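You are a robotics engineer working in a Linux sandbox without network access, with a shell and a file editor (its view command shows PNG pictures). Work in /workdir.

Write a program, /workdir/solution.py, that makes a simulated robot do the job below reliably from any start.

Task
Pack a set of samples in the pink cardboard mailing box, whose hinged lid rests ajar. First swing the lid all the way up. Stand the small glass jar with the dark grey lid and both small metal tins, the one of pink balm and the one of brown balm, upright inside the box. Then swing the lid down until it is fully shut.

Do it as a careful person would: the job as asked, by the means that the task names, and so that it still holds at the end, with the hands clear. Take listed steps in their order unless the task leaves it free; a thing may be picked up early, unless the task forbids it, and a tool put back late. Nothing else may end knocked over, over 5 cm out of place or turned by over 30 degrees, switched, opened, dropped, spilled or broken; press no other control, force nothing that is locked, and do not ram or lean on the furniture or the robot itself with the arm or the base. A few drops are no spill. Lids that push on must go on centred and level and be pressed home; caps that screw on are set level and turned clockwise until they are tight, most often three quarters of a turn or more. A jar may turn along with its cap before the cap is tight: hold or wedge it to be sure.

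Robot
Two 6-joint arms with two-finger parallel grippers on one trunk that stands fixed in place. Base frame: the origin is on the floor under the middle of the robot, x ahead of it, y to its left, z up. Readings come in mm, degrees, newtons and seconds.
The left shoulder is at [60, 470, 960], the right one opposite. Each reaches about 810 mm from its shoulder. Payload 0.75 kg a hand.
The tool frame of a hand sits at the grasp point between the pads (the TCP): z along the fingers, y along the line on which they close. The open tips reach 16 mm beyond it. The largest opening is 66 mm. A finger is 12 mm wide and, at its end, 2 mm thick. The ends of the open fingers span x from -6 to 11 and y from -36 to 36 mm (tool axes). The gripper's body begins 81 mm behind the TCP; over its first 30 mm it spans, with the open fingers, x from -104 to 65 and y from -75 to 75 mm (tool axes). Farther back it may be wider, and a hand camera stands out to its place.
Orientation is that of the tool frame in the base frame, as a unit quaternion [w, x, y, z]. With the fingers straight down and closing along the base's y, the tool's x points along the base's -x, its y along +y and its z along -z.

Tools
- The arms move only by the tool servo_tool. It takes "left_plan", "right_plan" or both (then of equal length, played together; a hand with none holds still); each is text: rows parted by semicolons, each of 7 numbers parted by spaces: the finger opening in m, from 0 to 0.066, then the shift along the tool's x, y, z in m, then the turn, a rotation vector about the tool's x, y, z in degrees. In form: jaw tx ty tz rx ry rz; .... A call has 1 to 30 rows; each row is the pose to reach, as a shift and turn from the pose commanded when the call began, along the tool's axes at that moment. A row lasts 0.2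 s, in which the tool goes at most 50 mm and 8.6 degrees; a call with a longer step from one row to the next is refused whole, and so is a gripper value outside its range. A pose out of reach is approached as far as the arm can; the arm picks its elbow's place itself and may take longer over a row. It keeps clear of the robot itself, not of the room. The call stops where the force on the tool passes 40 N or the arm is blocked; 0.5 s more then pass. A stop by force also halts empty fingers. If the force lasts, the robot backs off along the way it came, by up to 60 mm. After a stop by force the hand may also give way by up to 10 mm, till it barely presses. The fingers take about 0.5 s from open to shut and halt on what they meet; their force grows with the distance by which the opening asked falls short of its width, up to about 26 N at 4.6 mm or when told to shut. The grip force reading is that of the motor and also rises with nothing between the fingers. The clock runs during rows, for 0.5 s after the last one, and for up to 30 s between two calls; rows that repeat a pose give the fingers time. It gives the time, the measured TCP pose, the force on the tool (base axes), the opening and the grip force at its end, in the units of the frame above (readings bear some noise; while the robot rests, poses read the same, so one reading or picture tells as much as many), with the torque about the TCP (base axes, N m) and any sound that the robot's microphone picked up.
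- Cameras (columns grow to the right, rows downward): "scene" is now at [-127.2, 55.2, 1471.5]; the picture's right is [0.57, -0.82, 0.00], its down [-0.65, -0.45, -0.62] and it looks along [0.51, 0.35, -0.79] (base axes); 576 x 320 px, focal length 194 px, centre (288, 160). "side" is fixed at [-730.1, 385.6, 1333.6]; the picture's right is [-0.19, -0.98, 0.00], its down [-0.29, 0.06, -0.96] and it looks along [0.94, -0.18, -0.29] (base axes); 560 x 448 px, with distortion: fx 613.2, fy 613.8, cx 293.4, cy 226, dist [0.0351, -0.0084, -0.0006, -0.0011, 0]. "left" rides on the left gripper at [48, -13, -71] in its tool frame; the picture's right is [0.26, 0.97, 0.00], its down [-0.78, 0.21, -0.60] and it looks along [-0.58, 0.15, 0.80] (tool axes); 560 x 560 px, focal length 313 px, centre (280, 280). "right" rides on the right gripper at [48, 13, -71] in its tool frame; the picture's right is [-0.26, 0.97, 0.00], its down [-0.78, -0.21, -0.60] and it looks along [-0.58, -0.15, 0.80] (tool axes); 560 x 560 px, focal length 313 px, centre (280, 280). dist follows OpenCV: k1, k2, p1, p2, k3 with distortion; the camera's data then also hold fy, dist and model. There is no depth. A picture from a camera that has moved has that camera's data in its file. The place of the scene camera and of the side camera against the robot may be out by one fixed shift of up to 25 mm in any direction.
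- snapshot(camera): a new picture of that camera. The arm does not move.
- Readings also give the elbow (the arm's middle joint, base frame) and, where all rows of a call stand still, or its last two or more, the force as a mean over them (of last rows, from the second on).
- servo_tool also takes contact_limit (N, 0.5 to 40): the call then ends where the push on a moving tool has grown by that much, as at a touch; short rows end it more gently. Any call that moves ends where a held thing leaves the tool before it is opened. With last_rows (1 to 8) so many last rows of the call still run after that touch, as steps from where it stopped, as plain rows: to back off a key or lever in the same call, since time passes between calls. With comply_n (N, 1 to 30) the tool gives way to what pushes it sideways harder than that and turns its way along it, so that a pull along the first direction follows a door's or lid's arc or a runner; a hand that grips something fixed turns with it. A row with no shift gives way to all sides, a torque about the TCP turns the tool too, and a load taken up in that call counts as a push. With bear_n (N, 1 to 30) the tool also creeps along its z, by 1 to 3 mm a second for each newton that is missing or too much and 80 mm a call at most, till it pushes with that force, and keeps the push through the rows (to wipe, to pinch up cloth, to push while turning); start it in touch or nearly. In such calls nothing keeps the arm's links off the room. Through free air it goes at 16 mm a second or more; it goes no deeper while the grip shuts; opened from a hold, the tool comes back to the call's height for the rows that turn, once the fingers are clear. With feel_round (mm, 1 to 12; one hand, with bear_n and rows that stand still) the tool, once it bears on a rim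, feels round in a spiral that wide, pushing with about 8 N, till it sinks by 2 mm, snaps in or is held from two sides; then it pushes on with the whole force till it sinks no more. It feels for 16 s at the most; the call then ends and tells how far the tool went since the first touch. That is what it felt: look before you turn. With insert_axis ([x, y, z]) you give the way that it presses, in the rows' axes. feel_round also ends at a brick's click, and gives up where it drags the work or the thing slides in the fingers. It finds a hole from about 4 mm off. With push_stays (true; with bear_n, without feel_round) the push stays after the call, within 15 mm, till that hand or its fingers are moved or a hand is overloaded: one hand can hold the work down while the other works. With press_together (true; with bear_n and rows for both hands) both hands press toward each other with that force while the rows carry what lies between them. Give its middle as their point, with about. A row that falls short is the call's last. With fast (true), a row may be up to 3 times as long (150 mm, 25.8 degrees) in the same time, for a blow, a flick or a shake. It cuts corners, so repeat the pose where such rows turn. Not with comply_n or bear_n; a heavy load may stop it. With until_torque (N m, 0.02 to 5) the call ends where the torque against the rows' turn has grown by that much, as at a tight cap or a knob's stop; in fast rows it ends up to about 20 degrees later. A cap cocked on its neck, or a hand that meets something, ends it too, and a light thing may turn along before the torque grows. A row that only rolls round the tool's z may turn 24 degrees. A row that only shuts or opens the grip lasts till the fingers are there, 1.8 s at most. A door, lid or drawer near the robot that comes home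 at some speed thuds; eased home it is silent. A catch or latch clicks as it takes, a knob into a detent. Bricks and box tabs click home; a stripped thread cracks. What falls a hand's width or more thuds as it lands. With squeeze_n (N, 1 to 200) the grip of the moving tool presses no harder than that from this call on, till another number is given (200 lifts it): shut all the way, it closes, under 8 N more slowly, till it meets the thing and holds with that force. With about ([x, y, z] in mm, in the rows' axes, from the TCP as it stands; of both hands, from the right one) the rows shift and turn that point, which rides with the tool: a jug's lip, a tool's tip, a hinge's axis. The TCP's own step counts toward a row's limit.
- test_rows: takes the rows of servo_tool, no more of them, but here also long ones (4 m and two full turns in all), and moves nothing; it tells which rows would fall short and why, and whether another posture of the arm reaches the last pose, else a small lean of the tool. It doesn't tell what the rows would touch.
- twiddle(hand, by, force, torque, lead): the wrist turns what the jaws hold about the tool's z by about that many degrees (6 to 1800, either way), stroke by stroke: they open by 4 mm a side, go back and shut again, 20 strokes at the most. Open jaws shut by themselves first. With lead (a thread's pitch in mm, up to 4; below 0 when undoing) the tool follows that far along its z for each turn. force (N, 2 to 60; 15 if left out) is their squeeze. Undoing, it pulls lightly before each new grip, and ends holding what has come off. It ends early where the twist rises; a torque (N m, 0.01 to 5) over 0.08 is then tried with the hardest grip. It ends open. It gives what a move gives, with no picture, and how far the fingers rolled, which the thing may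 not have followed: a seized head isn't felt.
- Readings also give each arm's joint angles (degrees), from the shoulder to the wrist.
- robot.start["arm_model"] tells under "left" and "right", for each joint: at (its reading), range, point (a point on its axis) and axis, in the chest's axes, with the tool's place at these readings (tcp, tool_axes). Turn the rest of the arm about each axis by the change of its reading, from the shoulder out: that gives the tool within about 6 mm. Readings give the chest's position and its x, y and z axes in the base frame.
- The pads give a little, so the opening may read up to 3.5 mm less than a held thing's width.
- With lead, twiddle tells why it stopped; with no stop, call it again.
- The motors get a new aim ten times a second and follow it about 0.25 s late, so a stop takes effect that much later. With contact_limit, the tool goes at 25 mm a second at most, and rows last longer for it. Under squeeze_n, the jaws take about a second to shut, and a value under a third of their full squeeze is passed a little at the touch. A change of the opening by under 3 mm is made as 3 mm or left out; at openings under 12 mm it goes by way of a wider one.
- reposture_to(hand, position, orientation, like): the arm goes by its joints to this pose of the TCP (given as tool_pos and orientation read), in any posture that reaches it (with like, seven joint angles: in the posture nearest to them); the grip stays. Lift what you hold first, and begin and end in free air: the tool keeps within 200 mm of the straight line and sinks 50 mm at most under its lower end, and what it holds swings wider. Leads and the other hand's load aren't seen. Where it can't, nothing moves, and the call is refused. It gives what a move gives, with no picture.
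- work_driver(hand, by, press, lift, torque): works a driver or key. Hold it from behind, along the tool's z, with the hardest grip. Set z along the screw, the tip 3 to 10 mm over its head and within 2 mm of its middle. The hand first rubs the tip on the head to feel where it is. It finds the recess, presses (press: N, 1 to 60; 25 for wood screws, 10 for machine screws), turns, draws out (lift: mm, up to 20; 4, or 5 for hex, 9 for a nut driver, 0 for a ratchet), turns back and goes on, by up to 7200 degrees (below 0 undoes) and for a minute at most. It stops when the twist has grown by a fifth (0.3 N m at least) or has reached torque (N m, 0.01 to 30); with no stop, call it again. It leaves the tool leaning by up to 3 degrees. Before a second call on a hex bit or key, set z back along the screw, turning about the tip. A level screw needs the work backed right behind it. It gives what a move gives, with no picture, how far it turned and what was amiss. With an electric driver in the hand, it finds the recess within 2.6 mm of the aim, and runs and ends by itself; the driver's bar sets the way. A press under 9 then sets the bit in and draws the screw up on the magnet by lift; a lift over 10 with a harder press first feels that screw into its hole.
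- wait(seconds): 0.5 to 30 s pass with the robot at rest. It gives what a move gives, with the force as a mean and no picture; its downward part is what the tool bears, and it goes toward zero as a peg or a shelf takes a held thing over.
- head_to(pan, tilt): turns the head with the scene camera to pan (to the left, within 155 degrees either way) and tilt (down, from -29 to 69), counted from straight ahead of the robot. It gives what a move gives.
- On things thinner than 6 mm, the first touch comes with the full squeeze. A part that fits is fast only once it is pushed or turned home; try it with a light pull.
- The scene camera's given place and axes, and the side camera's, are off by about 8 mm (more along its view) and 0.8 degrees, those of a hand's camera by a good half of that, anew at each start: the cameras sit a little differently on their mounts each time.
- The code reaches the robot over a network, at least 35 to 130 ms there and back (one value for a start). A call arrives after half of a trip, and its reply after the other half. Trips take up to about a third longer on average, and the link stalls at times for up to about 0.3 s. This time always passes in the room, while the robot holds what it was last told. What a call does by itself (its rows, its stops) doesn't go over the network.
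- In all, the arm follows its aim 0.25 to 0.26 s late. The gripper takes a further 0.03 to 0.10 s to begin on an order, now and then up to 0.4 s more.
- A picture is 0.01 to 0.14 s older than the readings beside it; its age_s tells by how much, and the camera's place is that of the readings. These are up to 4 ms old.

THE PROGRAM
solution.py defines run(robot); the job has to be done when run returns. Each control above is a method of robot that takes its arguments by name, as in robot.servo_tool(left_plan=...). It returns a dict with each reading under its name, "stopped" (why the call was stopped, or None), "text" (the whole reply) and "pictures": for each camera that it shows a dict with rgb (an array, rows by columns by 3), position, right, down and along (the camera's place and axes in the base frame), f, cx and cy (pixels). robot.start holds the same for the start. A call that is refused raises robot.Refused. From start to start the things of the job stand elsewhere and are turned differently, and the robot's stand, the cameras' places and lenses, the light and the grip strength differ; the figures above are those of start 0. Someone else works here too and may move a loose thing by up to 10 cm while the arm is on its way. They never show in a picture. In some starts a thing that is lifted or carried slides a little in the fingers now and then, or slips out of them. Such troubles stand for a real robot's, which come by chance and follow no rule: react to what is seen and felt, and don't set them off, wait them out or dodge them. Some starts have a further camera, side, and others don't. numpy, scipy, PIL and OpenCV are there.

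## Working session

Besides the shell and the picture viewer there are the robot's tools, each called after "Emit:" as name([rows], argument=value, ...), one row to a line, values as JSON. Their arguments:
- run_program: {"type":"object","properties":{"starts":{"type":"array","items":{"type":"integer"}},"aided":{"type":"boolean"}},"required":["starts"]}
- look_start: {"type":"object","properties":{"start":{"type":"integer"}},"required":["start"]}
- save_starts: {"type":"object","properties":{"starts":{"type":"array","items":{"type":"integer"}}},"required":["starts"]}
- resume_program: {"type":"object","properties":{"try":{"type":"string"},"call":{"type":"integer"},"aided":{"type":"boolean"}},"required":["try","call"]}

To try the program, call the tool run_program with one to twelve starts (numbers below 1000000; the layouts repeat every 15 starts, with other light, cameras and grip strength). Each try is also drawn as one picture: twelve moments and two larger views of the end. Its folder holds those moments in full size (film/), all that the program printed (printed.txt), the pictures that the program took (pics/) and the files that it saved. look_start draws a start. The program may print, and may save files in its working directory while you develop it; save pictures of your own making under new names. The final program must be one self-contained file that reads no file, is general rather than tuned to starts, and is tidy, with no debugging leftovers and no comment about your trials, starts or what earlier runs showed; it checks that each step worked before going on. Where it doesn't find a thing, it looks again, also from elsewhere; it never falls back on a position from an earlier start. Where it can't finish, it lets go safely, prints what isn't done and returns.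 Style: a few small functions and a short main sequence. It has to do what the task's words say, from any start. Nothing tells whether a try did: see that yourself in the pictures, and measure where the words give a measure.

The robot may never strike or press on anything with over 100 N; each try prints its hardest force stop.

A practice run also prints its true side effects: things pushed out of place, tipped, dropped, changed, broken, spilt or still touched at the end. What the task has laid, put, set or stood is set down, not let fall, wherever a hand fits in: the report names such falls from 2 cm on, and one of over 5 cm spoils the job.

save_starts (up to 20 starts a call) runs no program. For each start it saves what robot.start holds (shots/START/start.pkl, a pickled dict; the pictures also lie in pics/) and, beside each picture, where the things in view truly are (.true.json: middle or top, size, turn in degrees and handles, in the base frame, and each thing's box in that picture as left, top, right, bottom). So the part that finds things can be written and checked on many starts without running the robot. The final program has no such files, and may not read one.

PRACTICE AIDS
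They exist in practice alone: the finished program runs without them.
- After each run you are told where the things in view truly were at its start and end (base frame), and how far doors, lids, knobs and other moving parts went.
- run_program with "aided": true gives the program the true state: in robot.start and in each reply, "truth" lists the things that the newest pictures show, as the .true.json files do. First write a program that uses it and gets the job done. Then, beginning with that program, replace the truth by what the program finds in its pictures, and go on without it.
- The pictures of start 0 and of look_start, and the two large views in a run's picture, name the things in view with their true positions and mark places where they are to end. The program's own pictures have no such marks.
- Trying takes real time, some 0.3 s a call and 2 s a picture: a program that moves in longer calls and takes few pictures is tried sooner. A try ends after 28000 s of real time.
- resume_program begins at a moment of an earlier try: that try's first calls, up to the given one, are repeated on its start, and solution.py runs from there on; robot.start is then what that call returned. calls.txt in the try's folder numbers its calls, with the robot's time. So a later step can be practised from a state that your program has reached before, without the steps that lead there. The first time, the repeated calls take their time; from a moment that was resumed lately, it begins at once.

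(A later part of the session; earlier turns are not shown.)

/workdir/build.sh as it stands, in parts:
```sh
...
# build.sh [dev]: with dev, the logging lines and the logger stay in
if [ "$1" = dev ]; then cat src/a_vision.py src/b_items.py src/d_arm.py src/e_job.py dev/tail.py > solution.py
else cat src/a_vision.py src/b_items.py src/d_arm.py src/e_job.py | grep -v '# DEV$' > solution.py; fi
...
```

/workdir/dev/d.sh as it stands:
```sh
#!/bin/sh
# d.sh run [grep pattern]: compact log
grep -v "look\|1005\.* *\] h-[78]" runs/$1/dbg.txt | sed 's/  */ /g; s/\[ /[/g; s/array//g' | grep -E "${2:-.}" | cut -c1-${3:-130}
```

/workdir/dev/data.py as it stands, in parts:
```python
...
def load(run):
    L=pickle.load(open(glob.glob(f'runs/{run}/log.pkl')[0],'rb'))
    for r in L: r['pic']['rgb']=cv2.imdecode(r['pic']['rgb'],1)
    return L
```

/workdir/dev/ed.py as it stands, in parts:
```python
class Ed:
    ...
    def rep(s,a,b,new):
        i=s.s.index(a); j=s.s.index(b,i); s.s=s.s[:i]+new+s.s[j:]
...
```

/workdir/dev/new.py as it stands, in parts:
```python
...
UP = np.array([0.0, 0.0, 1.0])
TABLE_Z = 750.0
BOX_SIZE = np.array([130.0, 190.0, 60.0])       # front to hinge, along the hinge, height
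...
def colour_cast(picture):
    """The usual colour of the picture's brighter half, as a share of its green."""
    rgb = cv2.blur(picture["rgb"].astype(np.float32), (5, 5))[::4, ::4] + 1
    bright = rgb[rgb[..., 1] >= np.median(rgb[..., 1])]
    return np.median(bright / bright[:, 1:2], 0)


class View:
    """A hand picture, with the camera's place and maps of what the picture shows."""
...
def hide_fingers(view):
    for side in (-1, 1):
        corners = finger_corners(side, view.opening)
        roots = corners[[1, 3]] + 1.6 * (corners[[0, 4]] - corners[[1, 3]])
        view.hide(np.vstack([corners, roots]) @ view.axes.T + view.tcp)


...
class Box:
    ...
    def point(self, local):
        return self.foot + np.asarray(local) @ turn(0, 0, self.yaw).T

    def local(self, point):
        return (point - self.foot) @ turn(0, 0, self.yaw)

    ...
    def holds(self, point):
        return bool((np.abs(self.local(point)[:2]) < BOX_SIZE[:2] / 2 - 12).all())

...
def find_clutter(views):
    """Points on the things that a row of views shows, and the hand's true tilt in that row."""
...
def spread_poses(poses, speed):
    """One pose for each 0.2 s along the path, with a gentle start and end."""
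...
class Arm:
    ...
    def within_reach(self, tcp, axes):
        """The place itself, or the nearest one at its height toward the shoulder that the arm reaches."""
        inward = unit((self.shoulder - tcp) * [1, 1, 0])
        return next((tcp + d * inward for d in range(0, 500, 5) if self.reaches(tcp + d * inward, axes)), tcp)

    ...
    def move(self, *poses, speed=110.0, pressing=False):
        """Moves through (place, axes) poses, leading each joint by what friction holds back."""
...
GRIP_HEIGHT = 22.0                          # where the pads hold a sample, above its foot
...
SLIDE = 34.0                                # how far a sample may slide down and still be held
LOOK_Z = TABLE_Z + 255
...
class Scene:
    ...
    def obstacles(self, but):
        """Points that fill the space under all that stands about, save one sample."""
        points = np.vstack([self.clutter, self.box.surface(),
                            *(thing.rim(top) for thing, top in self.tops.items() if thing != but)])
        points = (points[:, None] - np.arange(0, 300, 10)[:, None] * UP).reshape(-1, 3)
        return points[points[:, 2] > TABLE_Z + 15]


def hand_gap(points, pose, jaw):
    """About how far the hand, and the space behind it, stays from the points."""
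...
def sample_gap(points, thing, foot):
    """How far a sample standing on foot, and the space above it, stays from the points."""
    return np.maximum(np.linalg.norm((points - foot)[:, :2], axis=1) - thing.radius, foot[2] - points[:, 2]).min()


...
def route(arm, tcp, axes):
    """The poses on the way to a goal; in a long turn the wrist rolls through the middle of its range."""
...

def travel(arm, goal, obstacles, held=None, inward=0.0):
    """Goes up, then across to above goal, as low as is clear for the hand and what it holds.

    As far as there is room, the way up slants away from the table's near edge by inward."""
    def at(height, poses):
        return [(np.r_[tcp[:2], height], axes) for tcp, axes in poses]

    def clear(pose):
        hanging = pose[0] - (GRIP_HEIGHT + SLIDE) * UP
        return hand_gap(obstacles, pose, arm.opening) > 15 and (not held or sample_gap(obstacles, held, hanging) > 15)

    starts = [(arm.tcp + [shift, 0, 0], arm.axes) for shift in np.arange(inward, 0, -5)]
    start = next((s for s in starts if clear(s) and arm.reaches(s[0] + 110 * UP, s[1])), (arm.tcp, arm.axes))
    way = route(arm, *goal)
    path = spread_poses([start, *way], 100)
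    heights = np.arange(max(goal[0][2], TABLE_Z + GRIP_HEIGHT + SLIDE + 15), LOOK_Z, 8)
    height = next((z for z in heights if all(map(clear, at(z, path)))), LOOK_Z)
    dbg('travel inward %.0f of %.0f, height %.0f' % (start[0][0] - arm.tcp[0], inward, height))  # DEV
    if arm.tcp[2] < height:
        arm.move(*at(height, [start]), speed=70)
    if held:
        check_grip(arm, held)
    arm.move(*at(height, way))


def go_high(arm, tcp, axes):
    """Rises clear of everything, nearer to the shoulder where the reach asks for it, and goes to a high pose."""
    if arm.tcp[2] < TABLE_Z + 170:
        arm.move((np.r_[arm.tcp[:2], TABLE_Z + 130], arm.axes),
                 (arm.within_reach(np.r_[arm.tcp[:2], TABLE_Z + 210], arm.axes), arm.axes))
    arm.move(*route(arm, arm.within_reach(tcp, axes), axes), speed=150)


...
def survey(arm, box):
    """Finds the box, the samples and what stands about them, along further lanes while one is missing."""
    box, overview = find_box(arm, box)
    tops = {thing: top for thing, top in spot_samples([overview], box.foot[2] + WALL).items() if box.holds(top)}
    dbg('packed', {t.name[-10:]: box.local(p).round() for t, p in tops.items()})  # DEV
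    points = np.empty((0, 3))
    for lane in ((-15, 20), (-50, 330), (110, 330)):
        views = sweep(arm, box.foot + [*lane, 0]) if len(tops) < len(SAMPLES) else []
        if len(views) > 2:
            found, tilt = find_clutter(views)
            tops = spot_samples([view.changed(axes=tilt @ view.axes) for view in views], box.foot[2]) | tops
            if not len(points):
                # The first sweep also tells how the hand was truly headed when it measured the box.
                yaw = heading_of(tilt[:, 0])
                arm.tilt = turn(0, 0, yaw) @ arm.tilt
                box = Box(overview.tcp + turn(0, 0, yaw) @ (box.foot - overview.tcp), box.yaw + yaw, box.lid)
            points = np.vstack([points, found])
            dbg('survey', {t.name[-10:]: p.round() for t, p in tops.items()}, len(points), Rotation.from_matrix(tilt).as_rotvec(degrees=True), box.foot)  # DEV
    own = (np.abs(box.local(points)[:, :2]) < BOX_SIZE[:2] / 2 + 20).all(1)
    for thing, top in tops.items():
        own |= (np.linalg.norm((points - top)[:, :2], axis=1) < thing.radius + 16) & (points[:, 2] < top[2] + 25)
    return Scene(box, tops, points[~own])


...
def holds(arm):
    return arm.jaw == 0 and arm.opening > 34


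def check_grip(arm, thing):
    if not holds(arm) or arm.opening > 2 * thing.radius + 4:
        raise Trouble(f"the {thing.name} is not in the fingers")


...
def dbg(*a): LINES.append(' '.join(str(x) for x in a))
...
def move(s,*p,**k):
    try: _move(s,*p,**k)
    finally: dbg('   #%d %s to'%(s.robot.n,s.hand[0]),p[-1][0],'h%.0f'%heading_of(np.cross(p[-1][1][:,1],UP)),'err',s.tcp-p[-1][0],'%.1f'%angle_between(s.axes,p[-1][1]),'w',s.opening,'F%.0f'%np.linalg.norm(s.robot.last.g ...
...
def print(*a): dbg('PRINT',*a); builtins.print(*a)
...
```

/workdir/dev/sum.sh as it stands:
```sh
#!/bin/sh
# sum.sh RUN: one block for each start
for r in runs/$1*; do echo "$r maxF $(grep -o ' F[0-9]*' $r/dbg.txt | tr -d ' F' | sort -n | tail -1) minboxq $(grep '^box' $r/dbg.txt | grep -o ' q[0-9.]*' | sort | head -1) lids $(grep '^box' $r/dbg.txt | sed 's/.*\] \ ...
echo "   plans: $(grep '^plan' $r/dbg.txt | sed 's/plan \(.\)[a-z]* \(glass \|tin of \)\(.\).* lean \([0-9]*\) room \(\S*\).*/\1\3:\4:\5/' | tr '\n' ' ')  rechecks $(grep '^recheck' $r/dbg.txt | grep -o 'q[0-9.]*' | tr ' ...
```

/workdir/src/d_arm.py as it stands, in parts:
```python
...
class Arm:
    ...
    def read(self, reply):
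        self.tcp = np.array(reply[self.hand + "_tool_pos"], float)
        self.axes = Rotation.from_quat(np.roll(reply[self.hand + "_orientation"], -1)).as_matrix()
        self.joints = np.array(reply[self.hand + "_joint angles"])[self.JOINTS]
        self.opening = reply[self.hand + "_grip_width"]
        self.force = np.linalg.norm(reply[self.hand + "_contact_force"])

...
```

```bash
cd /workdir; grep -n "plan\|!!\|PRINT" runs/037_start1092/dbg.txt | cut -c1-140; dev/d.sh 037_start1092 . 140 | awk '/plan left tin of pink/{c++} c>=1' | head -42
```

```text
41:plan left glass jar lean 0 room 15 [ 0. 56.  3.]
93:plan left tin of pink balm lean 0 room 27 [ 0. -4.  3.]
107:   !! call 96 servo_tool stopped in row 10 (left hand): the held thing left the tool; the commanded pose is now the measured one []
109:PRINT Trying again: the left arm was stopped: stopped in row 10 (left hand): the held thing left the tool; the commanded pose is now the
137:plan left tin of pink balm lean 0 room 16 [ 0. -4.  3.]
151:   !! call 134 servo_tool stopped in row 9 (left hand): the held thing left the tool; the commanded pose is now the measured one ['heard
153:PRINT Trying again: the left arm was stopped: stopped in row 9 (left hand): the held thing left the tool; the commanded pose is now the 
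244:plan left tin of brown balm lean 8 room 4 [-0. -4.  3.]
365:PRINT Not done: pack the samples, shut the lid (not set upright in the box: tin of pink balm).
plan left tin of pink balm lean 0 room 27 [0. -4. 3.]
travel inward 0 of 0, height 912
 #87 l to [345.4 11.5 912. ] h-87 err [0.4 1. -2. ] 0.3 w 64.0 F22 lid None
 #88 l to [345.4 11.5 912. ] h-87 err [-1. 0.6 -1.7] 0.3 w 64.0 F6 lid None
pick 140 [0.2 7. -1.9]
 #90 l to [345.6 18.5 838.1] h-87 err [-2.9 -0.7 -0.7] 0.4 w 64.0 F7 lid None
pick 68 [1.3 -4. 0.7]
 #92 l to [346.9 14.5 794.8] h-87 err [-1.9 -2.1 -0.5] 0.2 w 64.0 F16 lid None
pick 24 [-0. -2. 0.8]
 #94 l to [346.8 12.5 771.7] h-87 err [-0.1 -2.4 2.7] 0.4 w 64.0 F18 lid None
travel inward 6 of 21, height 885
 !! call 96 servo_tool stopped in row 10 (left hand): the held thing left the tool; the commanded pose is now the measured one []
 #97 l to [354.9 9. 885. ] h-87 err [-4.6 5. -18.8] 2.5 w 8.0 F5 lid None
PRINT Trying again: the left arm was stopped: stopped in row 10 (left hand): the held thing left the tool; the commanded pose is now the mea
 #98 l to [348. 17.5 916.2] h-87 err [-3.7 3.8 -14.3] 2.1 w 0.3 F8 lid None
 #101 l to [333.7 38.1 960. ] h-87 err [-1.6 1.1 0.9] 2.1 w 65.5 F9 lid None
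box [393.6 329. 748.5] 3.4 131.0 q0.96 n142 [0.1 0.3 0. ] ['9:0.74:1513', '30:0.73:1518', '65:0.59:1570', '131:0.96:2910', '131:0.95:2912']
packed {'glass jar': ([-6., 56., 54.])}
survey {' pink balm': ([326., 18., 790.]), 'brown balm': ([467., 197., 790.]), 'glass jar': ([384., 385., 802.])} 875 [-1.9 0. 0.1] [393.9 3
plan left tin of pink balm lean 0 room 16 [0. -4. 3.]
travel inward 0 of 0, height 912
 #124 l to [325.9 16.4 912. ] h-101 err [0.6 1.5 3.7] 0.5 w 65.5 F4 lid None
 #126 l to [325.9 16.4 912. ] h-101 err [-2.6 0.9 -2.1] 0.9 w 65.5 F21 lid None
pick 140 [1.2 8.1 -1.8]
 #128 l to [327.1 24.6 838.2] h-101 err [-0.1 -1.3 -1.7] 0.3 w 65.5 F7 lid None
pick 68 [1.5 -4.5 0.6]
 #130 l to [328.6 20.1 794.7] h-101 err [1.4 1.7 2.4] 0.0 w 65.5 F8 lid None
pick 24 [0.5 -1.7 0.9]
 #132 l to [329. 18.4 771.6] h-101 err [-0.1 -0.3 -0.4] 0.3 w 65.5 F13 lid None
travel inward 0 of 35, height 893
 !! call 134 servo_tool stopped in row 9 (left hand): the held thing left the tool; the commanded pose is now the measured one ['heard: thud
 #135 l to [329.1 17.9 893. ] h-101 err [0.4 -1.8 -9.5] 0.1 w 1.0 F5 lid None
PRINT Trying again: the left arm was stopped: stopped in row 9 (left hand): the held thing left the tool; the commanded pose is now the meas
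 #136 l to [329.5 16.1 933.5] h-101 err [2. -1.3 0.7] 0.2 w 0.0 F7 lid None
box [394.6 328.8 748.7] 3.7 130.7 q0.98 n145 [-0.1 -0.1 0. ] ['9:0.79:1483', '30:0.71:1493', '64:0.60:1535', '131:0.98:2848', '131:0.97:2851
packed {'glass jar': ([-6., 56., 54.])}
survey {'brown balm': ([468., 195., 791.]), 'glass jar': ([385., 384., 803.])} 679 [-2.1 0. -0.6] [393.1 328.6 748.7]
survey {'glass jar': ([385., 384., 803.]), 'brown balm': ([468., 195., 791.])} 1503 [1.4 0. -1.7] [393.1 328.6 748.7]
survey {'glass jar': ([385., 384., 803.]), 'brown balm': ([468., 195., 791.])} 2509 [1.3 0. -0.6] [393.1 328.6 748.7]
plan left tin of brown balm lean 8 room 4 [-0. -4. 3.]
travel inward 0 of 0, height 911
 #224 l to [468.5 177.1 910.9] h93 err [3. -1.8 0.4] 0.4 w 65.8 F15 lid None
```

```bash
cd /workdir && grep -h "travel inward" runs/02[78]_*/dbg.txt runs/037_*/dbg.txt | awk '$5+0>0{print $3"/"$5}' | tr -d , | tr '\n' ' '; echo; cat > dev/t_land.py <<'EOF'
import re,glob,sys,numpy as np
num=lambda s:[float(x) for x in re.findall(r'-?\d+\.?\d*',s)]
for f in sorted(sum((glob.glob(f'runs/{p}*/dbg.txt') for p in sys.argv[1:]),[])):
    L=open(f).read().split('\n')
    for i,l in enumerate(L):
        if l.startswith('plan') and 'none' not in l: name=l.split(' lean')[0][-10:]; lean=l.split('lean ')[1].split()[0]
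        if l.startswith('box'): bx=num(l)[0]
        if '!! call' in l and 'left the tool' in l:
            m=next(x for x in L[i:] if ' to [' in x); a=re.findall(r'\[([^]]*)\]',m); at=np.array(num(a[0]))+num(a[1]); h=num(m.split('] h')[1])[0]
            s=next((x for x in L[i:] if x.startswith('survey')),''); r=re.search(f"'{name}': array\\(\\[([^]]*)\\]",s)
            d=np.array(num(r.group(1)))[:2]-at[:2] if r else None
            u=np.radians(h); print(f.split('/')[1].replace('_start',':'),name.strip()[:5],'lean',lean,'h%.0f'%h,'edge+%.0f'%(at[0]-bx+78),'up%.0f'%(at[2]-772),'moved',d if d is None else (np.round(d).astype(int),'fwd %.0f side %.0f'%(d@[np.cos(u),np.sin(u)],d@[-np.sin(u),np.cos(u)])))
EOF
python dev/t_land.py 024 025 027 028 037 | sed 's/array//; s/[()'"'"']//g'
```

```text
12/12 22/32 11/11 9/9 10/10 24/24 11/11 13/23 16/16 9/29 17/17 11/11 16/16 4/29 20/20 10/10 9/9 27/27 11/11 10/15 19/24 2/2 5/5 0/7 4/4 2/2 1/11 0/4 7/12 0/12 0/20 0/6 0/23 10/10 5/5 17/17 1/11 0/21 0/10 6/21 0/35 6/11 8/13 
024:228 glass lean 0 h-86 edge+54 up83 moved None
024:228 brown lean 0 h-85 edge+45 up104 moved [6, 6], fwd -5 side 7
025:108 pink  lean 0 h-85 edge+34 up95 moved [14, 15], fwd -13 side 16
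025:6 pink  lean 35 h-27 edge+40 up46 moved [19, -3], fwd 19 side 6
025:6 brown lean 15 h93 edge+140 up110 moved [-24,   7], fwd 8 side 23
025:6 brown lean 15 h93 edge+120 up92 moved [-15, -10], fwd -10 side 15
025:6 brown lean 0 h-87 edge+103 up102 moved [-4, 22], fwd -23 side -3
025:8 glass lean 0 h-104 edge+43 up95 moved None
025:8 pink  lean 25 h-74 edge+40 up48 moved [-11, -39], fwd 34 side -21
027:304 glass lean 0 h-88 edge+61 up77 moved None
027:304 pink  lean 0 h-104 edge+53 up101 moved [ 7, 62], fwd -62 side -8
028:6 pink  lean 35 h-28 edge+43 up49 moved [-13, -78], fwd 25 side -75
037:1092 pink  lean 0 h-87 edge+33 up94 moved [-24,   4], fwd -5 side -24
037:1092 pink  lean 0 h-101 edge+14 up112 moved None
```

```bash
cd /workdir && python - <<'EOF'
import sys; sys.path.insert(0,'dev')
from ed import Ed
with Ed('src/e_job.py') as e:
    e.rep('def travel(arm','def go_high(','''def least_gap(arm, poses, obstacles, held):
    """How near the hand and what it holds come to the obstacles at these poses."""
    gaps = [hand_gap(obstacles, pose, arm.opening) for pose in poses]
    hanging = [sample_gap(obstacles, held, tcp - (GRIP_HEIGHT + SLIDE) * UP) for tcp, _ in poses if held]
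    return min(gaps + hanging)


def slant(arm, inward, obstacles, held):
    """A pose a little higher and, as far as there is room, by inward farther from the table's near edge."""
    here = arm.tcp, arm.axes
    needed = min(least_gap(arm, [here], obstacles, held) - 2, 12)
    for shift in np.arange(inward, 0, -5):
        above = arm.within_reach(arm.tcp + [shift, 0, 110], arm.axes)
        for rise in (30, 60, 90):
            pose = np.r_[above[:2], arm.tcp[2] + rise], arm.axes
            if least_gap(arm, spread_poses([here, pose], 80), obstacles, held) > needed:
                return pose
    return here


def travel(arm, goal, obstacles, held=None, inward=0.0):
    """Goes up and inward, then across to above goal, as low as is clear for the hand and what it holds."""
    def at(height, poses):
        return [(np.r_[tcp[:2], height], axes) for tcp, axes in poses]

    start, way = slant(arm, inward, obstacles, held), route(arm, *goal)
    path = spread_poses([start, *way], 100)
    heights = np.arange(max(goal[0][2], TABLE_Z + GRIP_HEIGHT + SLIDE + 15), LOOK_Z, 8)
    height = next((z for z in heights if least_gap(arm, at(z, path), obstacles, held) > 15), LOOK_Z)
    dbg('travel inward', start[0] - arm.tcp, 'of %.0f, height %.0f' % (inward, height))  # DEV
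    if arm.tcp[2] < height:
        arm.move(start, *at(max(height, start[0][2]), [start]), speed=70)
    if held:
        check_grip(arm, held)
    arm.move(*at(height, way))


''')
EOF
./build.sh dev; cp solution.py dev/new.py
cat > dev/t_slant.py <<'EOF'
"""slant and planning time on the scenes of logged runs"""
import sys,re,types,time
sys.path.insert(0,'dev')
from data import *
M=types.ModuleType('m'); sys.modules['m']=M; exec(open('dev/new.py').read(),M.__dict__)
num=lambda s:[float(x) for x in re.findall(r'-?\d+\.?\d*',s)]
class R: start=pickle.load(open('shots/1092/start.pkl','rb')); Refused=Exception
for run in sys.argv[1:]:
    L=load(run); arm=M.Arm(R,'left'); cast=M.colour_cast(L[0]['pic']); out=[]
    def view(i):
        q=L[i]; v=M.View(q['pic'],cast,q['tcp'],q['tilt']@q['axes'],q['mount'],q['opening']); M.hide_fingers(v); return v
    for line in open(f'runs/{run}/dbg.txt'):
        w=line.split()
        if len(w)==3 and w[1]=='look': i=int(w[2]); looks=locals().get('looks',[])+[i]
        elif w[0]=='box': x=num(line); box=M.Box(np.array(x[:3]),x[3],x[4]); looks=[]
        elif w[0]=='survey':
            V=[view(j) for j in looks]; looks=[]; tops={next(t for t in M.SAMPLES if t.name.endswith(k)):np.array(num(p)) for k,p in re.findall(r"'([^']*)': array\(\[([^]]*)\]",line)}
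        elif w[0]=='plan': thing=next(t for t in M.SAMPLES if t.name in line)
        elif w[0]=='pick' and w[1]=='24' and 'None' not in line:
            pts,_=M.find_clutter(V); own=(np.abs(box.local(pts)[:,:2])<M.BOX_SIZE[:2]/2+20).all(1)
            for t,top in tops.items(): own|=(np.linalg.norm((pts-top)[:,:2],axis=1)<t.radius+16)&(pts[:,2]<top[2]+25)
            obs=M.Scene(box,tops,pts[~own]).obstacles(thing); q=L[i]; arm.axes=q['axes']; arm.tcp=q['tcp']+24*arm.axes[:,2]; arm.opening=2*thing.radius
            inward=min(box.foot[0]-25-arm.tcp[0],35); t0=time.time(); s=M.slant(arm,inward,obs,thing)
            if inward>0:
                t1=time.time(); path=M.spread_poses([s,(box.point([0,56,100]),arm.axes)],100); M.least_gap(arm,path,obs,thing)
                out.append('%s %.0f->%s (%.2fs,%.2fs)'%(thing.name.split()[-2][0],inward,np.round(s[0]-arm.tcp).astype(int).tolist(),t1-t0,time.time()-t1))
    print(run[9:],*out,sep='  ')
EOF
OMP_NUM_THREADS=1 python dev/t_slant.py 037_start1092 037_start1005 037_start1012 037_start1069 037_start1079 037_start328 028_start6 028_start8 028_start304 028_start108 025_start211 027_start305
```

```text
1090 solution.py
1092  g 2->[2, 0, 30] (0.00s,0.01s)  p 25->[25, 0, 60] (0.01s,0.01s)  p 35->[0, 0, 0] (0.05s,0.01s)
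1005  g 25->[25, 0, 90] (0.01s,0.01s)  p 7->[7, 0, 30] (0.00s,0.01s)  b 5->[5, 0, 30] (0.00s,0.00s)
1012  g 15->[15, 0, 30] (0.00s,0.01s)  p 4->[0, 0, 0] (0.01s,0.01s)  b 10->[10, 0, 30] (0.00s,0.01s)
1069  g 1->[1, 0, 30] (0.00s,0.01s)  p 4->[4, 0, 30] (0.00s,0.01s)  b 17->[17, 0, 30] (0.00s,0.00s)
1079  g 17->[17, 0, 30] (0.00s,0.01s)  p 28->[20, 13, 30] (0.00s,0.01s)
328  g 8->[8, 0, 30] (0.00s,0.01s)  p 14->[14, 0, 30] (0.00s,0.01s)
6  g 0->[0, 0, 30] (0.00s,0.01s)  p 14->[14, 0, 30] (0.00s,0.01s)  p 27->[25, 4, 30] (0.00s,0.01s)
8  g 6->[6, 0, 30] (0.00s,0.01s)  p 5->[5, 0, 30] (0.00s,0.01s)
304  g 2->[2, 0, 30] (0.00s,0.01s)  p 10->[10, 0, 30] (0.00s,0.01s)  b 25->[25, 0, 30] (0.00s,0.00s)
108  g 0->[0, 0, 30] (0.00s,0.01s)  p 25->[21, 9, 30] (0.00s,0.01s)  p 13->[13, 0, 30] (0.00s,0.01s)  b 7->[7, 0, 30] (0.00s,0.01s)
211  g 4->[4, 0, 30] (0.00s,0.01s)  p 7->[7, 0, 30] (0.00s,0.01s)
305  g 12->[12, 0, 30] (0.00s,0.01s)  p 24->[21, 4, 30] (0.00s,0.01s)
```

```bash
cd /workdir && sed -e 's/^            if inward>0:/            if inward>0 and s[0][2]-arm.tcp[2]!=30:\n                for ps in ((arm.tcp,arm.axes),(arm.tcp+[inward,0,30],arm.axes)):\n                    g=np.array([M.least_gap(arm,[ps],o[None],thing) for o in obs[np.linalg.norm((obs-arm.tcp)[:,:2],axis=1)<150]]); o=obs[np.linalg.norm((obs-arm.tcp)[:,:2],axis=1)<150][g.argmin()]; c=pts[~own]; nb=c[np.linalg.norm((c-o)[:,:2],axis=1)<12]; print("  at",ps[0].round(),"gap %.0f"%g.min(),o.round(),len(nb),nb[:,2].round()[:8])\n&/' dev/t_slant.py > /tmp/t.py; OMP_NUM_THREADS=1 python /tmp/t.py 037_start1092 037_start1005 037_start1012
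```

```text
  at [345.  12. 770.] gap 27 [445.  58. 865.] 8 [864. 863. 863. 865. 872. 871. 855. 857.]
  at [370.  12. 800.] gap 9 [452.  52. 872.] 15 [864. 863. 863. 865. 862. 872. 857. 871.]
  at [330.  22. 773.] gap 4 [344.  42. 816.] 1 [816.]
  at [365.  22. 803.] gap 0 [344.  42. 816.] 1 [816.]
1092  g 2->[2, 0, 30] (0.00s,0.01s)  p 25->[25, 0, 60] (0.11s,0.01s)  p 35->[0, 0, 0] (0.12s,0.01s)
  at [357. 110. 773.] gap 15 [422.  27. 857.] 10 [873. 874. 879. 880. 862. 857. 859. 857.]
  at [382. 110. 803.] gap 10 [431.  47. 887.] 20 [886. 887. 887. 887. 869. 888. 866. 864.]
1005  g 25->[25, 0, 90] (0.19s,0.01s)  p 7->[7, 0, 30] (0.00s,0.01s)  b 5->[5, 0, 30] (0.00s,0.00s)
  at [361. 104. 771.] gap -16 [367. 105. 817.] 2 [817. 820.]
  at [365. 104. 801.] gap -20 [367. 105. 817.] 2 [817. 820.]
1012  g 15->[15, 0, 30] (0.00s,0.01s)  p 4->[0, 0, 0] (0.18s,0.01s)  b 10->[10, 0, 30] (0.00s,0.01s)
```

```bash
cd /workdir && sed -i 's/(points\[:, 2\] < top\[2\] + 25)/(points[:, 2] < top[2] + 45)/' src/e_job.py && sed -i 's/top\[2\]+25/top[2]+45/' dev/t_slant.py && ./build.sh dev && cp solution.py dev/new.py && OMP_NUM_THREADS=1 python dev/t_slant.py 037_start1092 037_start1012 && python dev/t_smoke.py | cut -c1-30
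```

```text
1090 solution.py
1092  g 2->[2, 0, 30] (0.00s,0.01s)  p 25->[25, 0, 60] (0.00s,0.01s)  p 35->[35, 0, 30] (0.00s,0.01s)
1012  g 15->[15, 0, 30] (0.00s,0.01s)  p 4->[4, 0, 30] (0.00s,0.01s)  b 10->[10, 0, 30] (0.00s,0.01s)
34 ['      TRUE tin1 [400. 264
```

Emit:
run_program(starts=[1092,6,304,326,108], aided=true)

```text
start 1092: the program ran to its end; ended at 294 s after 201 calls; force stops 0; side effects: none; picture: runs/038_start1092/film.png
truly, at the start (base frame, mm): pink mailer lid middle [403.0, 330.0, 847.0], turned to 29.3 degrees (shut 0.0, open 130.0); sample jar middle [360.0, 110.0, 774.0], turned -90.0 degrees; pink mailer inside top [400.0, 330.0, 753.0], turned -90.0 degrees; balm tin middle [342.0, 4.0, 771.0], turned -95.0 degrees; balm tin middle [470.0, 191.0, 771.0], turned 101.0 degrees; glass cleaner spray trigger middle [430.0, -253.0, 975.0], turned to -0.0 degrees (shut 0.0, open 20.0); glass cleaner spray middle [430.0, -290.0, 885.0], turned -90.0 degrees; card reader middle [480.0, -460.0, 761.0], turned -78.0 degrees; pink mailer middle [400.0, 330.0, 780.0], turned -90.0 degrees; airbrush compressor vent valve middle [643.0, -150.0, 939.0], turned to 0.0 degrees (shut 0.0, open 90.0); card reader charger middle [730.0, -450.0, 768.0], turned -90.0 degrees; airbrush compressor power switch middle [596.0, -111.0, 898.0], slid to 0.0 (shut 0.0, open 18.0); eye shadow palette lid middle [556.0, 546.0, 805.0], turned to 105.0 degrees (shut 0.0, open 125.0); lid middle [360.0, 110.0, 795.0], turned -90.0 degrees; eye shadow palette middle [500.0, 540.0, 756.0], turned -84.0 degrees
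truly, at the end (base frame, mm): pink mailer lid middle [383.0, 327.0, 812.0], turned to -0.0 degrees (shut 0.0, open 130.0); pink mailer inside top [389.0, 327.0, 753.0], turned -90.0 degrees; balm tin middle [388.0, 325.0, 774.0], turned -101.0 degrees; balm tin middle [391.0, 267.0, 774.0], turned -71.0 degrees; lid middle [387.0, 380.0, 798.0], turned 85.0 degrees; pink mailer middle [389.0, 327.0, 780.0], turned -90.0 degrees; eye shadow palette lid middle [556.0, 546.0, 805.0], turned to 105.0 degrees (shut 0.0, open 125.0); glass cleaner spray trigger middle [430.0, -253.0, 975.0], turned to -0.0 degrees (shut 0.0, open 20.0); eye shadow palette middle [500.0, 540.0, 756.0], turned -84.0 degrees; lip gloss middle [480.0, 690.0, 802.0], turned -90.0 degrees; glass cleaner spray middle [430.0, -290.0, 885.0], turned -90.0 degrees; lip gloss middle [450.0, 730.0, 802.0], turned -90.0 degrees; lip gloss middle [480.0, 770.0, 802.0], turned -90.0 degrees; bulb mirror middle [740.0, 470.0, 985.0], turned -90.0 degrees; card reader middle [480.0, -460.0, 761.0], turned -78.0 degrees; microfibre cloth middle [585.0, 167.0, 753.0], its own corners [[512.0, 246.0, 754.0], [508.0, 99.0, 753.0], [655.0, 91.0, 755.0], [659.0, 238.0, 754.0]], 100% lying open
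truly, parts that move: pink mailer lid turns from 0 (shut) to 130 (open) degrees: 29.3 at the start, -0 to 130 on the way, -0 at the end; glass cleaner spray trigger turns from 0 (shut) to 20 (open) degrees: -0 at the start, -0 to -0 on the way, -0 at the end; airbrush compressor vent valve turns from 0 (shut) to 90 (open) degrees: 0 at the start, 0 to 0 on the way, 0 at the end; airbrush compressor power switch slides from 0 (shut) to 18 (open) mm: 0 at the start, 0 to 0 on the way, 0 at the end; eye shadow palette lid turns from 0 (shut) to 125 (open) degrees: 105 at the start, 105 to 105 on the way, 105 at the end; bulb mirror power switch slides from 0 (shut) to 18 (open) mm: 0 at the start, 0 to 0 on the way, 0 at the end; airbrush air slider slides from 0 (shut) to 18 (open) mm: 0 at the start, 0 to 0 on the way, 0 at the end; mirror table blushers drawer slides from 0 (shut) to 330 (open) mm: 0 at the start, 0 to 0 on the way, 0 at the end
Done: the samples stand in the box and its lid is shut.

start 6: the program ran to its end; ended at 312 s after 217 calls; force stops 0; side effects: none; picture: runs/038_start6/film.png
truly, at the start (base frame, mm): pink mailer lid middle [403.0, 330.0, 847.0], turned to 29.3 degrees (shut 0.0, open 130.0); sample jar middle [360.0, 110.0, 774.0], turned -90.0 degrees; pink mailer inside top [400.0, 330.0, 753.0], turned -90.0 degrees; balm tin middle [356.0, -103.0, 771.0], turned 154.0 degrees; balm tin middle [448.0, 192.0, 771.0], turned -180.0 degrees; glass cleaner spray trigger middle [430.0, -253.0, 975.0], turned to -0.0 degrees (shut 0.0, open 20.0); glass cleaner spray middle [430.0, -290.0, 885.0], turned -90.0 degrees; card reader middle [480.0, -460.0, 761.0], turned -78.0 degrees; pink mailer middle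 [400.0, 330.0, 780.0], turned -90.0 degrees; airbrush compressor vent valve middle [643.0, -150.0, 939.0], turned to 0.0 degrees (shut 0.0, open 90.0); card reader charger middle [730.0, -450.0, 768.0], turned -90.0 degrees; airbrush compressor power switch middle [596.0, -111.0, 898.0], slid to 0.0 (shut 0.0, open 18.0); lid middle [360.0, 110.0, 795.0], turned -90.0 degrees
truly, at the end (base frame, mm): pink mailer lid middle [386.0, 329.0, 812.0], turned to -0.0 degrees (shut 0.0, open 130.0); sample jar middle [390.0, 382.0, 777.0], turned -90.0 degrees; balm tin middle [387.0, 322.0, 774.0], turned -157.0 degrees; balm tin middle [395.0, 263.0, 774.0], turned -6.0 degrees; lid middle [390.0, 382.0, 798.0], turned -90.0 degrees; pink mailer middle [392.0, 329.0, 780.0], turned -89.0 degrees; glass cleaner spray trigger middle [430.0, -253.0, 975.0], turned to -0.0 degrees (shut 0.0, open 20.0); eye shadow palette lid middle [556.0, 546.0, 805.0], turned to 105.0 degrees (shut 0.0, open 125.0); eye shadow palette middle [500.0, 540.0, 756.0], turned -84.0 degrees; lip gloss middle [480.0, 690.0, 802.0], turned -90.0 degrees; glass cleaner spray middle [430.0, -290.0, 885.0], turned -90.0 degrees; lip gloss middle [450.0, 730.0, 802.0], turned -90.0 degrees; lip gloss middle [480.0, 770.0, 802.0], turned -90.0 degrees; bulb mirror middle [740.0, 470.0, 985.0], turned -90.0 degrees; card reader middle [480.0, -460.0, 761.0], turned -78.0 degrees; microfibre cloth middle [585.0, 167.0, 753.0], its own corners [[512.0, 246.0, 754.0], [508.0, 99.0, 753.0], [655.0, 91.0, 755.0], [659.0, 238.0, 754.0]], 100% lying open
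truly, parts that move: pink mailer lid turns from 0 (shut) to 130 (open) degrees: 29.3 at the start, -0 to 130 on the way, -0 at the end; glass cleaner spray trigger turns from 0 (shut) to 20 (open) degrees: -0 at the start, -0 to -0 on the way, -0 at the end; airbrush compressor vent valve turns from 0 (shut) to 90 (open) degrees: 0 at the start, 0 to 0 on the way, 0 at the end; airbrush compressor power switch slides from 0 (shut) to 18 (open) mm: 0 at the start, 0 to 0 on the way, 0 at the end; eye shadow palette lid turns from 0 (shut) to 125 (open) degrees: 105 at the start, 105 to 105 on the way, 105 at the end; bulb mirror power switch slides from 0 (shut) to 18 (open) mm: 0 at the start, 0 to 0 on the way, 0 at the end; airbrush air slider slides from 0 (shut) to 18 (open) mm: 0 at the start, 0 to 0 on the way, 0 at the end; mirror table blushers drawer slides from 0 (shut) to 330 (open) mm: 0 at the start, 0 to 0 on the way, 0 at the end
Done: the samples stand in the box and its lid is shut.

start 304: the program ran to its end; ended at 257 s after 187 calls; force stops 0; side effects: none; picture: runs/038_start304/film.png
truly, at the start (base frame, mm): pink mailer lid middle [353.0, 380.0, 847.0], turned to 29.3 degrees (shut 0.0, open 130.0); sample jar middle [310.0, 160.0, 774.0], turned -90.0 degrees; pink mailer inside top [350.0, 380.0, 753.0], turned -90.0 degrees; balm tin middle [310.0, 20.0, 771.0], turned -90.0 degrees; balm tin middle [292.0, 231.0, 771.0], turned 128.0 degrees; glass cleaner spray trigger middle [380.0, -203.0, 975.0], turned to -0.0 degrees (shut 0.0, open 20.0); airbrush air slider middle [454.0, 67.0, 864.0], slid to 0.0 (shut 0.0, open 18.0); airbrush middle [421.0, 75.0, 814.0], turned -120.0 degrees; lid middle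 [310.0, 160.0, 795.0], turned -90.0 degrees; airbrush compressor power switch middle [546.0, -61.0, 898.0], slid to 0.0 (shut 0.0, open 18.0); air hose middle [421.0, -39.0, 763.0]; glass cleaner spray middle [380.0, -240.0, 885.0], turned -90.0 degrees; airbrush holder middle [430.0, 70.0, 767.0], turned -120.0 degrees; airbrush compressor vent valve middle [593.0, -100.0, 939.0], turned to 0.0 degrees (shut 0.0, open 90.0); pink mailer middle [350.0, 380.0, 780.0], turned -90.0 degrees; eye shadow palette lid middle [506.0, 596.0, 805.0], turned to 105.0 degrees (shut 0.0, open 125.0)
truly, at the end (base frame, mm): pink mailer lid middle [330.0, 378.0, 812.0], turned to -0.0 degrees (shut 0.0, open 130.0); sample jar middle [336.0, 433.0, 777.0], turned -91.0 degrees; balm tin middle [337.0, 375.0, 774.0], turned -92.0 degrees; balm tin middle [340.0, 316.0, 774.0], turned 129.0 degrees; lid middle [336.0, 433.0, 798.0], turned -91.0 degrees; pink mailer middle [336.0, 378.0, 780.0], turned -90.0 degrees; eye shadow palette lid middle [506.0, 596.0, 805.0], turned to 105.0 degrees (shut 0.0, open 125.0); eye shadow palette middle [450.0, 590.0, 756.0], turned -84.0 degrees; glass cleaner spray trigger middle [380.0, -203.0, 975.0], turned to -0.0 degrees (shut 0.0, open 20.0); lip gloss middle [430.0, 740.0, 802.0], turned -90.0 degrees; lip gloss middle [400.0, 780.0, 802.0], turned -90.0 degrees; glass cleaner spray middle [380.0, -240.0, 885.0], turned -90.0 degrees; card reader middle [430.0, -410.0, 761.0], turned -78.0 degrees; lip gloss middle [430.0, 820.0, 802.0], turned -90.0 degrees; bulb mirror middle [690.0, 520.0, 985.0], turned -90.0 degrees; microfibre cloth middle [535.0, 217.0, 753.0], its own corners [[462.0, 296.0, 754.0], [458.0, 149.0, 753.0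], [605.0, 141.0, 755.0], [609.0, 288.0, 754.0]], 100% lying open
truly, parts that move: pink mailer lid turns from 0 (shut) to 130 (open) degrees: 29.3 at the start, -0 to 130 on the way, -0 at the end; glass cleaner spray trigger turns from 0 (shut) to 20 (open) degrees: -0 at the start, -0 to -0 on the way, -0 at the end; airbrush air slider slides from 0 (shut) to 18 (open) mm: 0 at the start, 0 to 0 on the way, 0 at the end; airbrush compressor power switch slides from 0 (shut) to 18 (open) mm: 0 at the start, 0 to 0 on the way, 0 at the end; airbrush compressor vent valve turns from 0 (shut) to 90 (open) degrees: 0 at the start, 0 to 0 on the way, 0 at the end; eye shadow palette lid turns from 0 (shut) to 125 (open) degrees: 105 at the start, 105 to 105 on the way, 105 at the end; mirror table blushers drawer slides from 0 (shut) to 330 (open) mm: 0 at the start, 0 to 0 on the way, 0 at the end
Done: the samples stand in the box and its lid is shut.

start 326: the program ran to its end; ended at 272 s after 180 calls; force stops 0; side effects: none; picture: runs/038_start326/film.png
truly, at the start (base frame, mm): pink mailer lid middle [403.0, 330.0, 847.0], turned to 29.3 degrees (shut 0.0, open 130.0); sample jar middle [360.0, 110.0, 774.0], turned -90.0 degrees; pink mailer inside top [400.0, 330.0, 753.0], turned -90.0 degrees; balm tin middle [379.0, 46.0, 771.0], turned -1.0 degrees; balm tin middle [442.0, 183.0, 771.0], turned -64.0 degrees; glass cleaner spray trigger middle [430.0, -253.0, 975.0], turned to -0.0 degrees (shut 0.0, open 20.0); glass cleaner spray middle [430.0, -290.0, 885.0], turned -90.0 degrees; card reader middle [480.0, -460.0, 761.0], turned -78.0 degrees; pink mailer middle [400.0, 330.0, 780.0], turned -90.0 degrees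; eye shadow palette lid middle [556.0, 546.0, 805.0], turned to 105.0 degrees (shut 0.0, open 125.0); eye shadow palette middle [500.0, 540.0, 756.0], turned -84.0 degrees; lid middle [360.0, 110.0, 795.0], turned -90.0 degrees; airbrush compressor vent valve middle [643.0, -150.0, 939.0], turned to 0.0 degrees (shut 0.0, open 90.0); card reader charger middle [730.0, -450.0, 768.0], turned -90.0 degrees; bulb mirror middle [740.0, 470.0, 985.0], turned -90.0 degrees; airbrush compressor power switch middle [596.0, -111.0, 898.0], slid to 0.0 (shut 0.0, open 18.0)
truly, at the end (base frame, mm): pink mailer lid middle [402.0, 326.0, 812.0], turned to -0.0 degrees (shut 0.0, open 130.0); sample jar middle [401.0, 377.0, 777.0], turned -76.0 degrees; balm tin middle [403.0, 323.0, 774.0], turned -45.0 degrees; balm tin middle [401.0, 265.0, 774.0], turned 104.0 degrees; lid middle [401.0, 377.0, 798.0], turned -76.0 degrees; pink mailer middle [408.0, 326.0, 780.0], turned -89.0 degrees; eye shadow palette lid middle [556.0, 546.0, 805.0], turned to 105.0 degrees (shut 0.0, open 125.0); eye shadow palette middle [500.0, 540.0, 756.0], turned -84.0 degrees; glass cleaner spray trigger middle [430.0, -253.0, 975.0], turned to -0.0 degrees (shut 0.0, open 20.0); lip gloss middle [480.0, 690.0, 802.0], turned -90.0 degrees; glass cleaner spray middle [430.0, -290.0, 885.0], turned -90.0 degrees; lip gloss middle [450.0, 730.0, 802.0], turned -90.0 degrees; bulb mirror middle [740.0, 470.0, 985.0], turned -90.0 degrees; lip gloss middle [480.0, 770.0, 802.0], turned -90.0 degrees; card reader middle [480.0, -460.0, 761.0], turned -78.0 degrees; microfibre cloth middle [585.0, 167.0, 753.0], its own corners [[512.0, 246.0, 754.0], [508.0, 99.0, 753.0], [655.0, 91.0, 755.0],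 [659.0, 238.0, 754.0]], 100% lying open
truly, parts that move: pink mailer lid turns from 0 (shut) to 130 (open) degrees: 29.3 at the start, -0 to 130 on the way, -0 at the end; glass cleaner spray trigger turns from 0 (shut) to 20 (open) degrees: -0 at the start, -0 to -0 on the way, -0 at the end; eye shadow palette lid turns from 0 (shut) to 125 (open) degrees: 105 at the start, 105 to 105 on the way, 105 at the end; airbrush compressor vent valve turns from 0 (shut) to 90 (open) degrees: 0 at the start, 0 to 0 on the way, 0 at the end; airbrush compressor power switch slides from 0 (shut) to 18 (open) mm: 0 at the start, 0 to 0 on the way, 0 at the end; bulb mirror power switch slides from 0 (shut) to 18 (open) mm: 0 at the start, 0 to 0 on the way, 0 at the end; airbrush air slider slides from 0 (shut) to 18 (open) mm: 0 at the start, 0 to 0 on the way, 0 at the end
Done: the samples stand in the box and its lid is shut.

start 108: the program ran to its end; ended at 323 s after 222 calls; force stops 0; side effects: none; picture: runs/038_start108/film.png
truly, at the start (base frame, mm): pink mailer lid middle [353.0, 330.0, 847.0], turned to 29.3 degrees (shut 0.0, open 130.0); sample jar middle [310.0, 110.0, 774.0], turned -90.0 degrees; pink mailer inside top [350.0, 330.0, 753.0], turned -90.0 degrees; balm tin middle [303.0, -160.0, 771.0], turned -17.0 degrees; balm tin middle [310.0, 182.0, 771.0], turned 83.0 degrees; glass cleaner spray trigger middle [380.0, -253.0, 975.0], turned to -0.0 degrees (shut 0.0, open 20.0); glass cleaner spray middle [380.0, -290.0, 885.0], turned -90.0 degrees; card reader middle [430.0, -460.0, 761.0], turned -78.0 degrees; pink mailer middle [350.0, 330.0, 780.0], turned -90.0 degrees; airbrush compressor vent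 valve middle [593.0, -150.0, 939.0], turned to 0.0 degrees (shut 0.0, open 90.0); card reader charger middle [680.0, -450.0, 768.0], turned -90.0 degrees; lid middle [310.0, 110.0, 795.0], turned -90.0 degrees; airbrush compressor power switch middle [546.0, -111.0, 898.0], slid to 0.0 (shut 0.0, open 18.0); eye shadow palette lid middle [506.0, 546.0, 805.0], turned to 105.0 degrees (shut 0.0, open 125.0); eye shadow palette middle [450.0, 540.0, 756.0], turned -84.0 degrees; airbrush compressor middle [620.0, -150.0, 840.0], turned -90.0 degrees
truly, at the end (base frame, mm): pink mailer lid middle [344.0, 327.0, 812.0], turned to -0.0 degrees (shut 0.0, open 130.0); sample jar middle [353.0, 385.0, 777.0], turned -91.0 degrees; balm tin middle [359.0, 325.0, 774.0], turned 82.0 degrees; balm tin middle [360.0, 266.0, 774.0], turned 82.0 degrees; lid middle [353.0, 385.0, 798.0], turned -91.0 degrees; glass cleaner spray trigger middle [380.0, -253.0, 975.0], turned to -0.0 degrees (shut 0.0, open 20.0); pink mailer middle [350.0, 327.0, 780.0], turned -89.0 degrees; eye shadow palette lid middle [506.0, 546.0, 805.0], turned to 105.0 degrees (shut 0.0, open 125.0); eye shadow palette middle [450.0, 540.0, 756.0], turned -84.0 degrees; glass cleaner spray middle [380.0, -290.0, 885.0], turned -90.0 degrees; lip gloss middle [430.0, 690.0, 802.0], turned -90.0 degrees; lip gloss middle [400.0, 730.0, 802.0], turned -90.0 degrees; card reader middle [430.0, -460.0, 761.0], turned -78.0 degrees; bulb mirror middle [690.0, 470.0, 985.0], turned -90.0 degrees; lip gloss middle [430.0, 770.0, 802.0], turned -90.0 degrees; bulb mirror power switch middle [616.0, 619.0, 800.0], slid to 0.0 (shut 0.0, open 18.0)
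truly, parts that move: pink mailer lid turns from 0 (shut) to 130 (open) degrees: 29.3 at the start, -0 to 130 on the way, -0 at the end; glass cleaner spray trigger turns from 0 (shut) to 20 (open) degrees: -0 at the start, -0 to -0 on the way, -0 at the end; airbrush compressor vent valve turns from 0 (shut) to 90 (open) degrees: 0 at the start, 0 to 0 on the way, 0 at the end; airbrush compressor power switch slides from 0 (shut) to 18 (open) mm: 0 at the start, 0 to 0 on the way, 0 at the end; eye shadow palette lid turns from 0 (shut) to 125 (open) degrees: 105 at the start, 105 to 105 on the way, 105 at the end; airbrush air slider slides from 0 (shut) to 18 (open) mm: 0 at the start, 0 to 0 on the way, 0 at the end; bulb mirror power switch slides from 0 (shut) to 18 (open) mm: 0 at the start, 0 to 0 on the way, 0 at the end; mirror table blushers drawer slides from 0 (shut) to 330 (open) mm: 0 at the start, 0 to 0 on the way, 0 at the end
Done: the samples stand in the box and its lid is shut.
```

```bash
cd /workdir; grep -h "travel inward" runs/038_*/dbg.txt | sed 's/  */ /g; s/\[ /[/' | awk '{if ($7+0>0) print $3,$4,$5"/"$7}' | tr '\n' ' '; echo; dev/sum.sh 037 | grep -v "!!" | sed 's/runs.037_start//; s/lids.*//; s/.*rechecks//' | paste - -; dev/sum.sh 038 | sed 's/runs.038_start//; s/lids.*//; s/.*rechecks//' | cut -c1-100
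```

```text
1005 maxF 33 minboxq  q0.91 	 q0.75 q0.97 q0.97 q0.99  0 none
1012 maxF 29 minboxq  q0.95 	 q0.73 q0.95 q0.92 q0.97  0 none
1034 maxF 30 minboxq  q0.96 	 q0.85 q0.94 q0.92 q0.93  0 none
1064 maxF 30 minboxq  q0.95 	 q0.81 q0.97 q0.95 q0.93  0 none
1069 maxF 37 minboxq  q0.95 	 q0.86 q1.00 q1.00 q0.97  0 none
1079 maxF 27 minboxq  q0.96 	 q0.74 q0.99 q0.95 q0.91  0 none
1092 maxF 24 minboxq  q0.78 	 q0.85 q1.00 q1.00  0 none
328 maxF 28 minboxq  q0.97 	 q0.86 q0.98 q1.00 q0.96  0 none
108 maxF 28 minboxq  q0.96 
 q0.87 q0.98 q0.97 q0.97  0 none
1092 maxF 31 minboxq  q0.85 
 q0.84 q1.00 q1.00 q1.00  0 none
304 maxF 30 minboxq  q0.96 
 q0.90 q0.97 q0.97 q0.96  0 none
326 maxF 30 minboxq  q0.94 
 q0.77 q0.95 q0.98 q0.91  0 none
6 maxF 27 minboxq  q0.87 
 q0.78 q1.00 q0.97 q0.93  0 none
```

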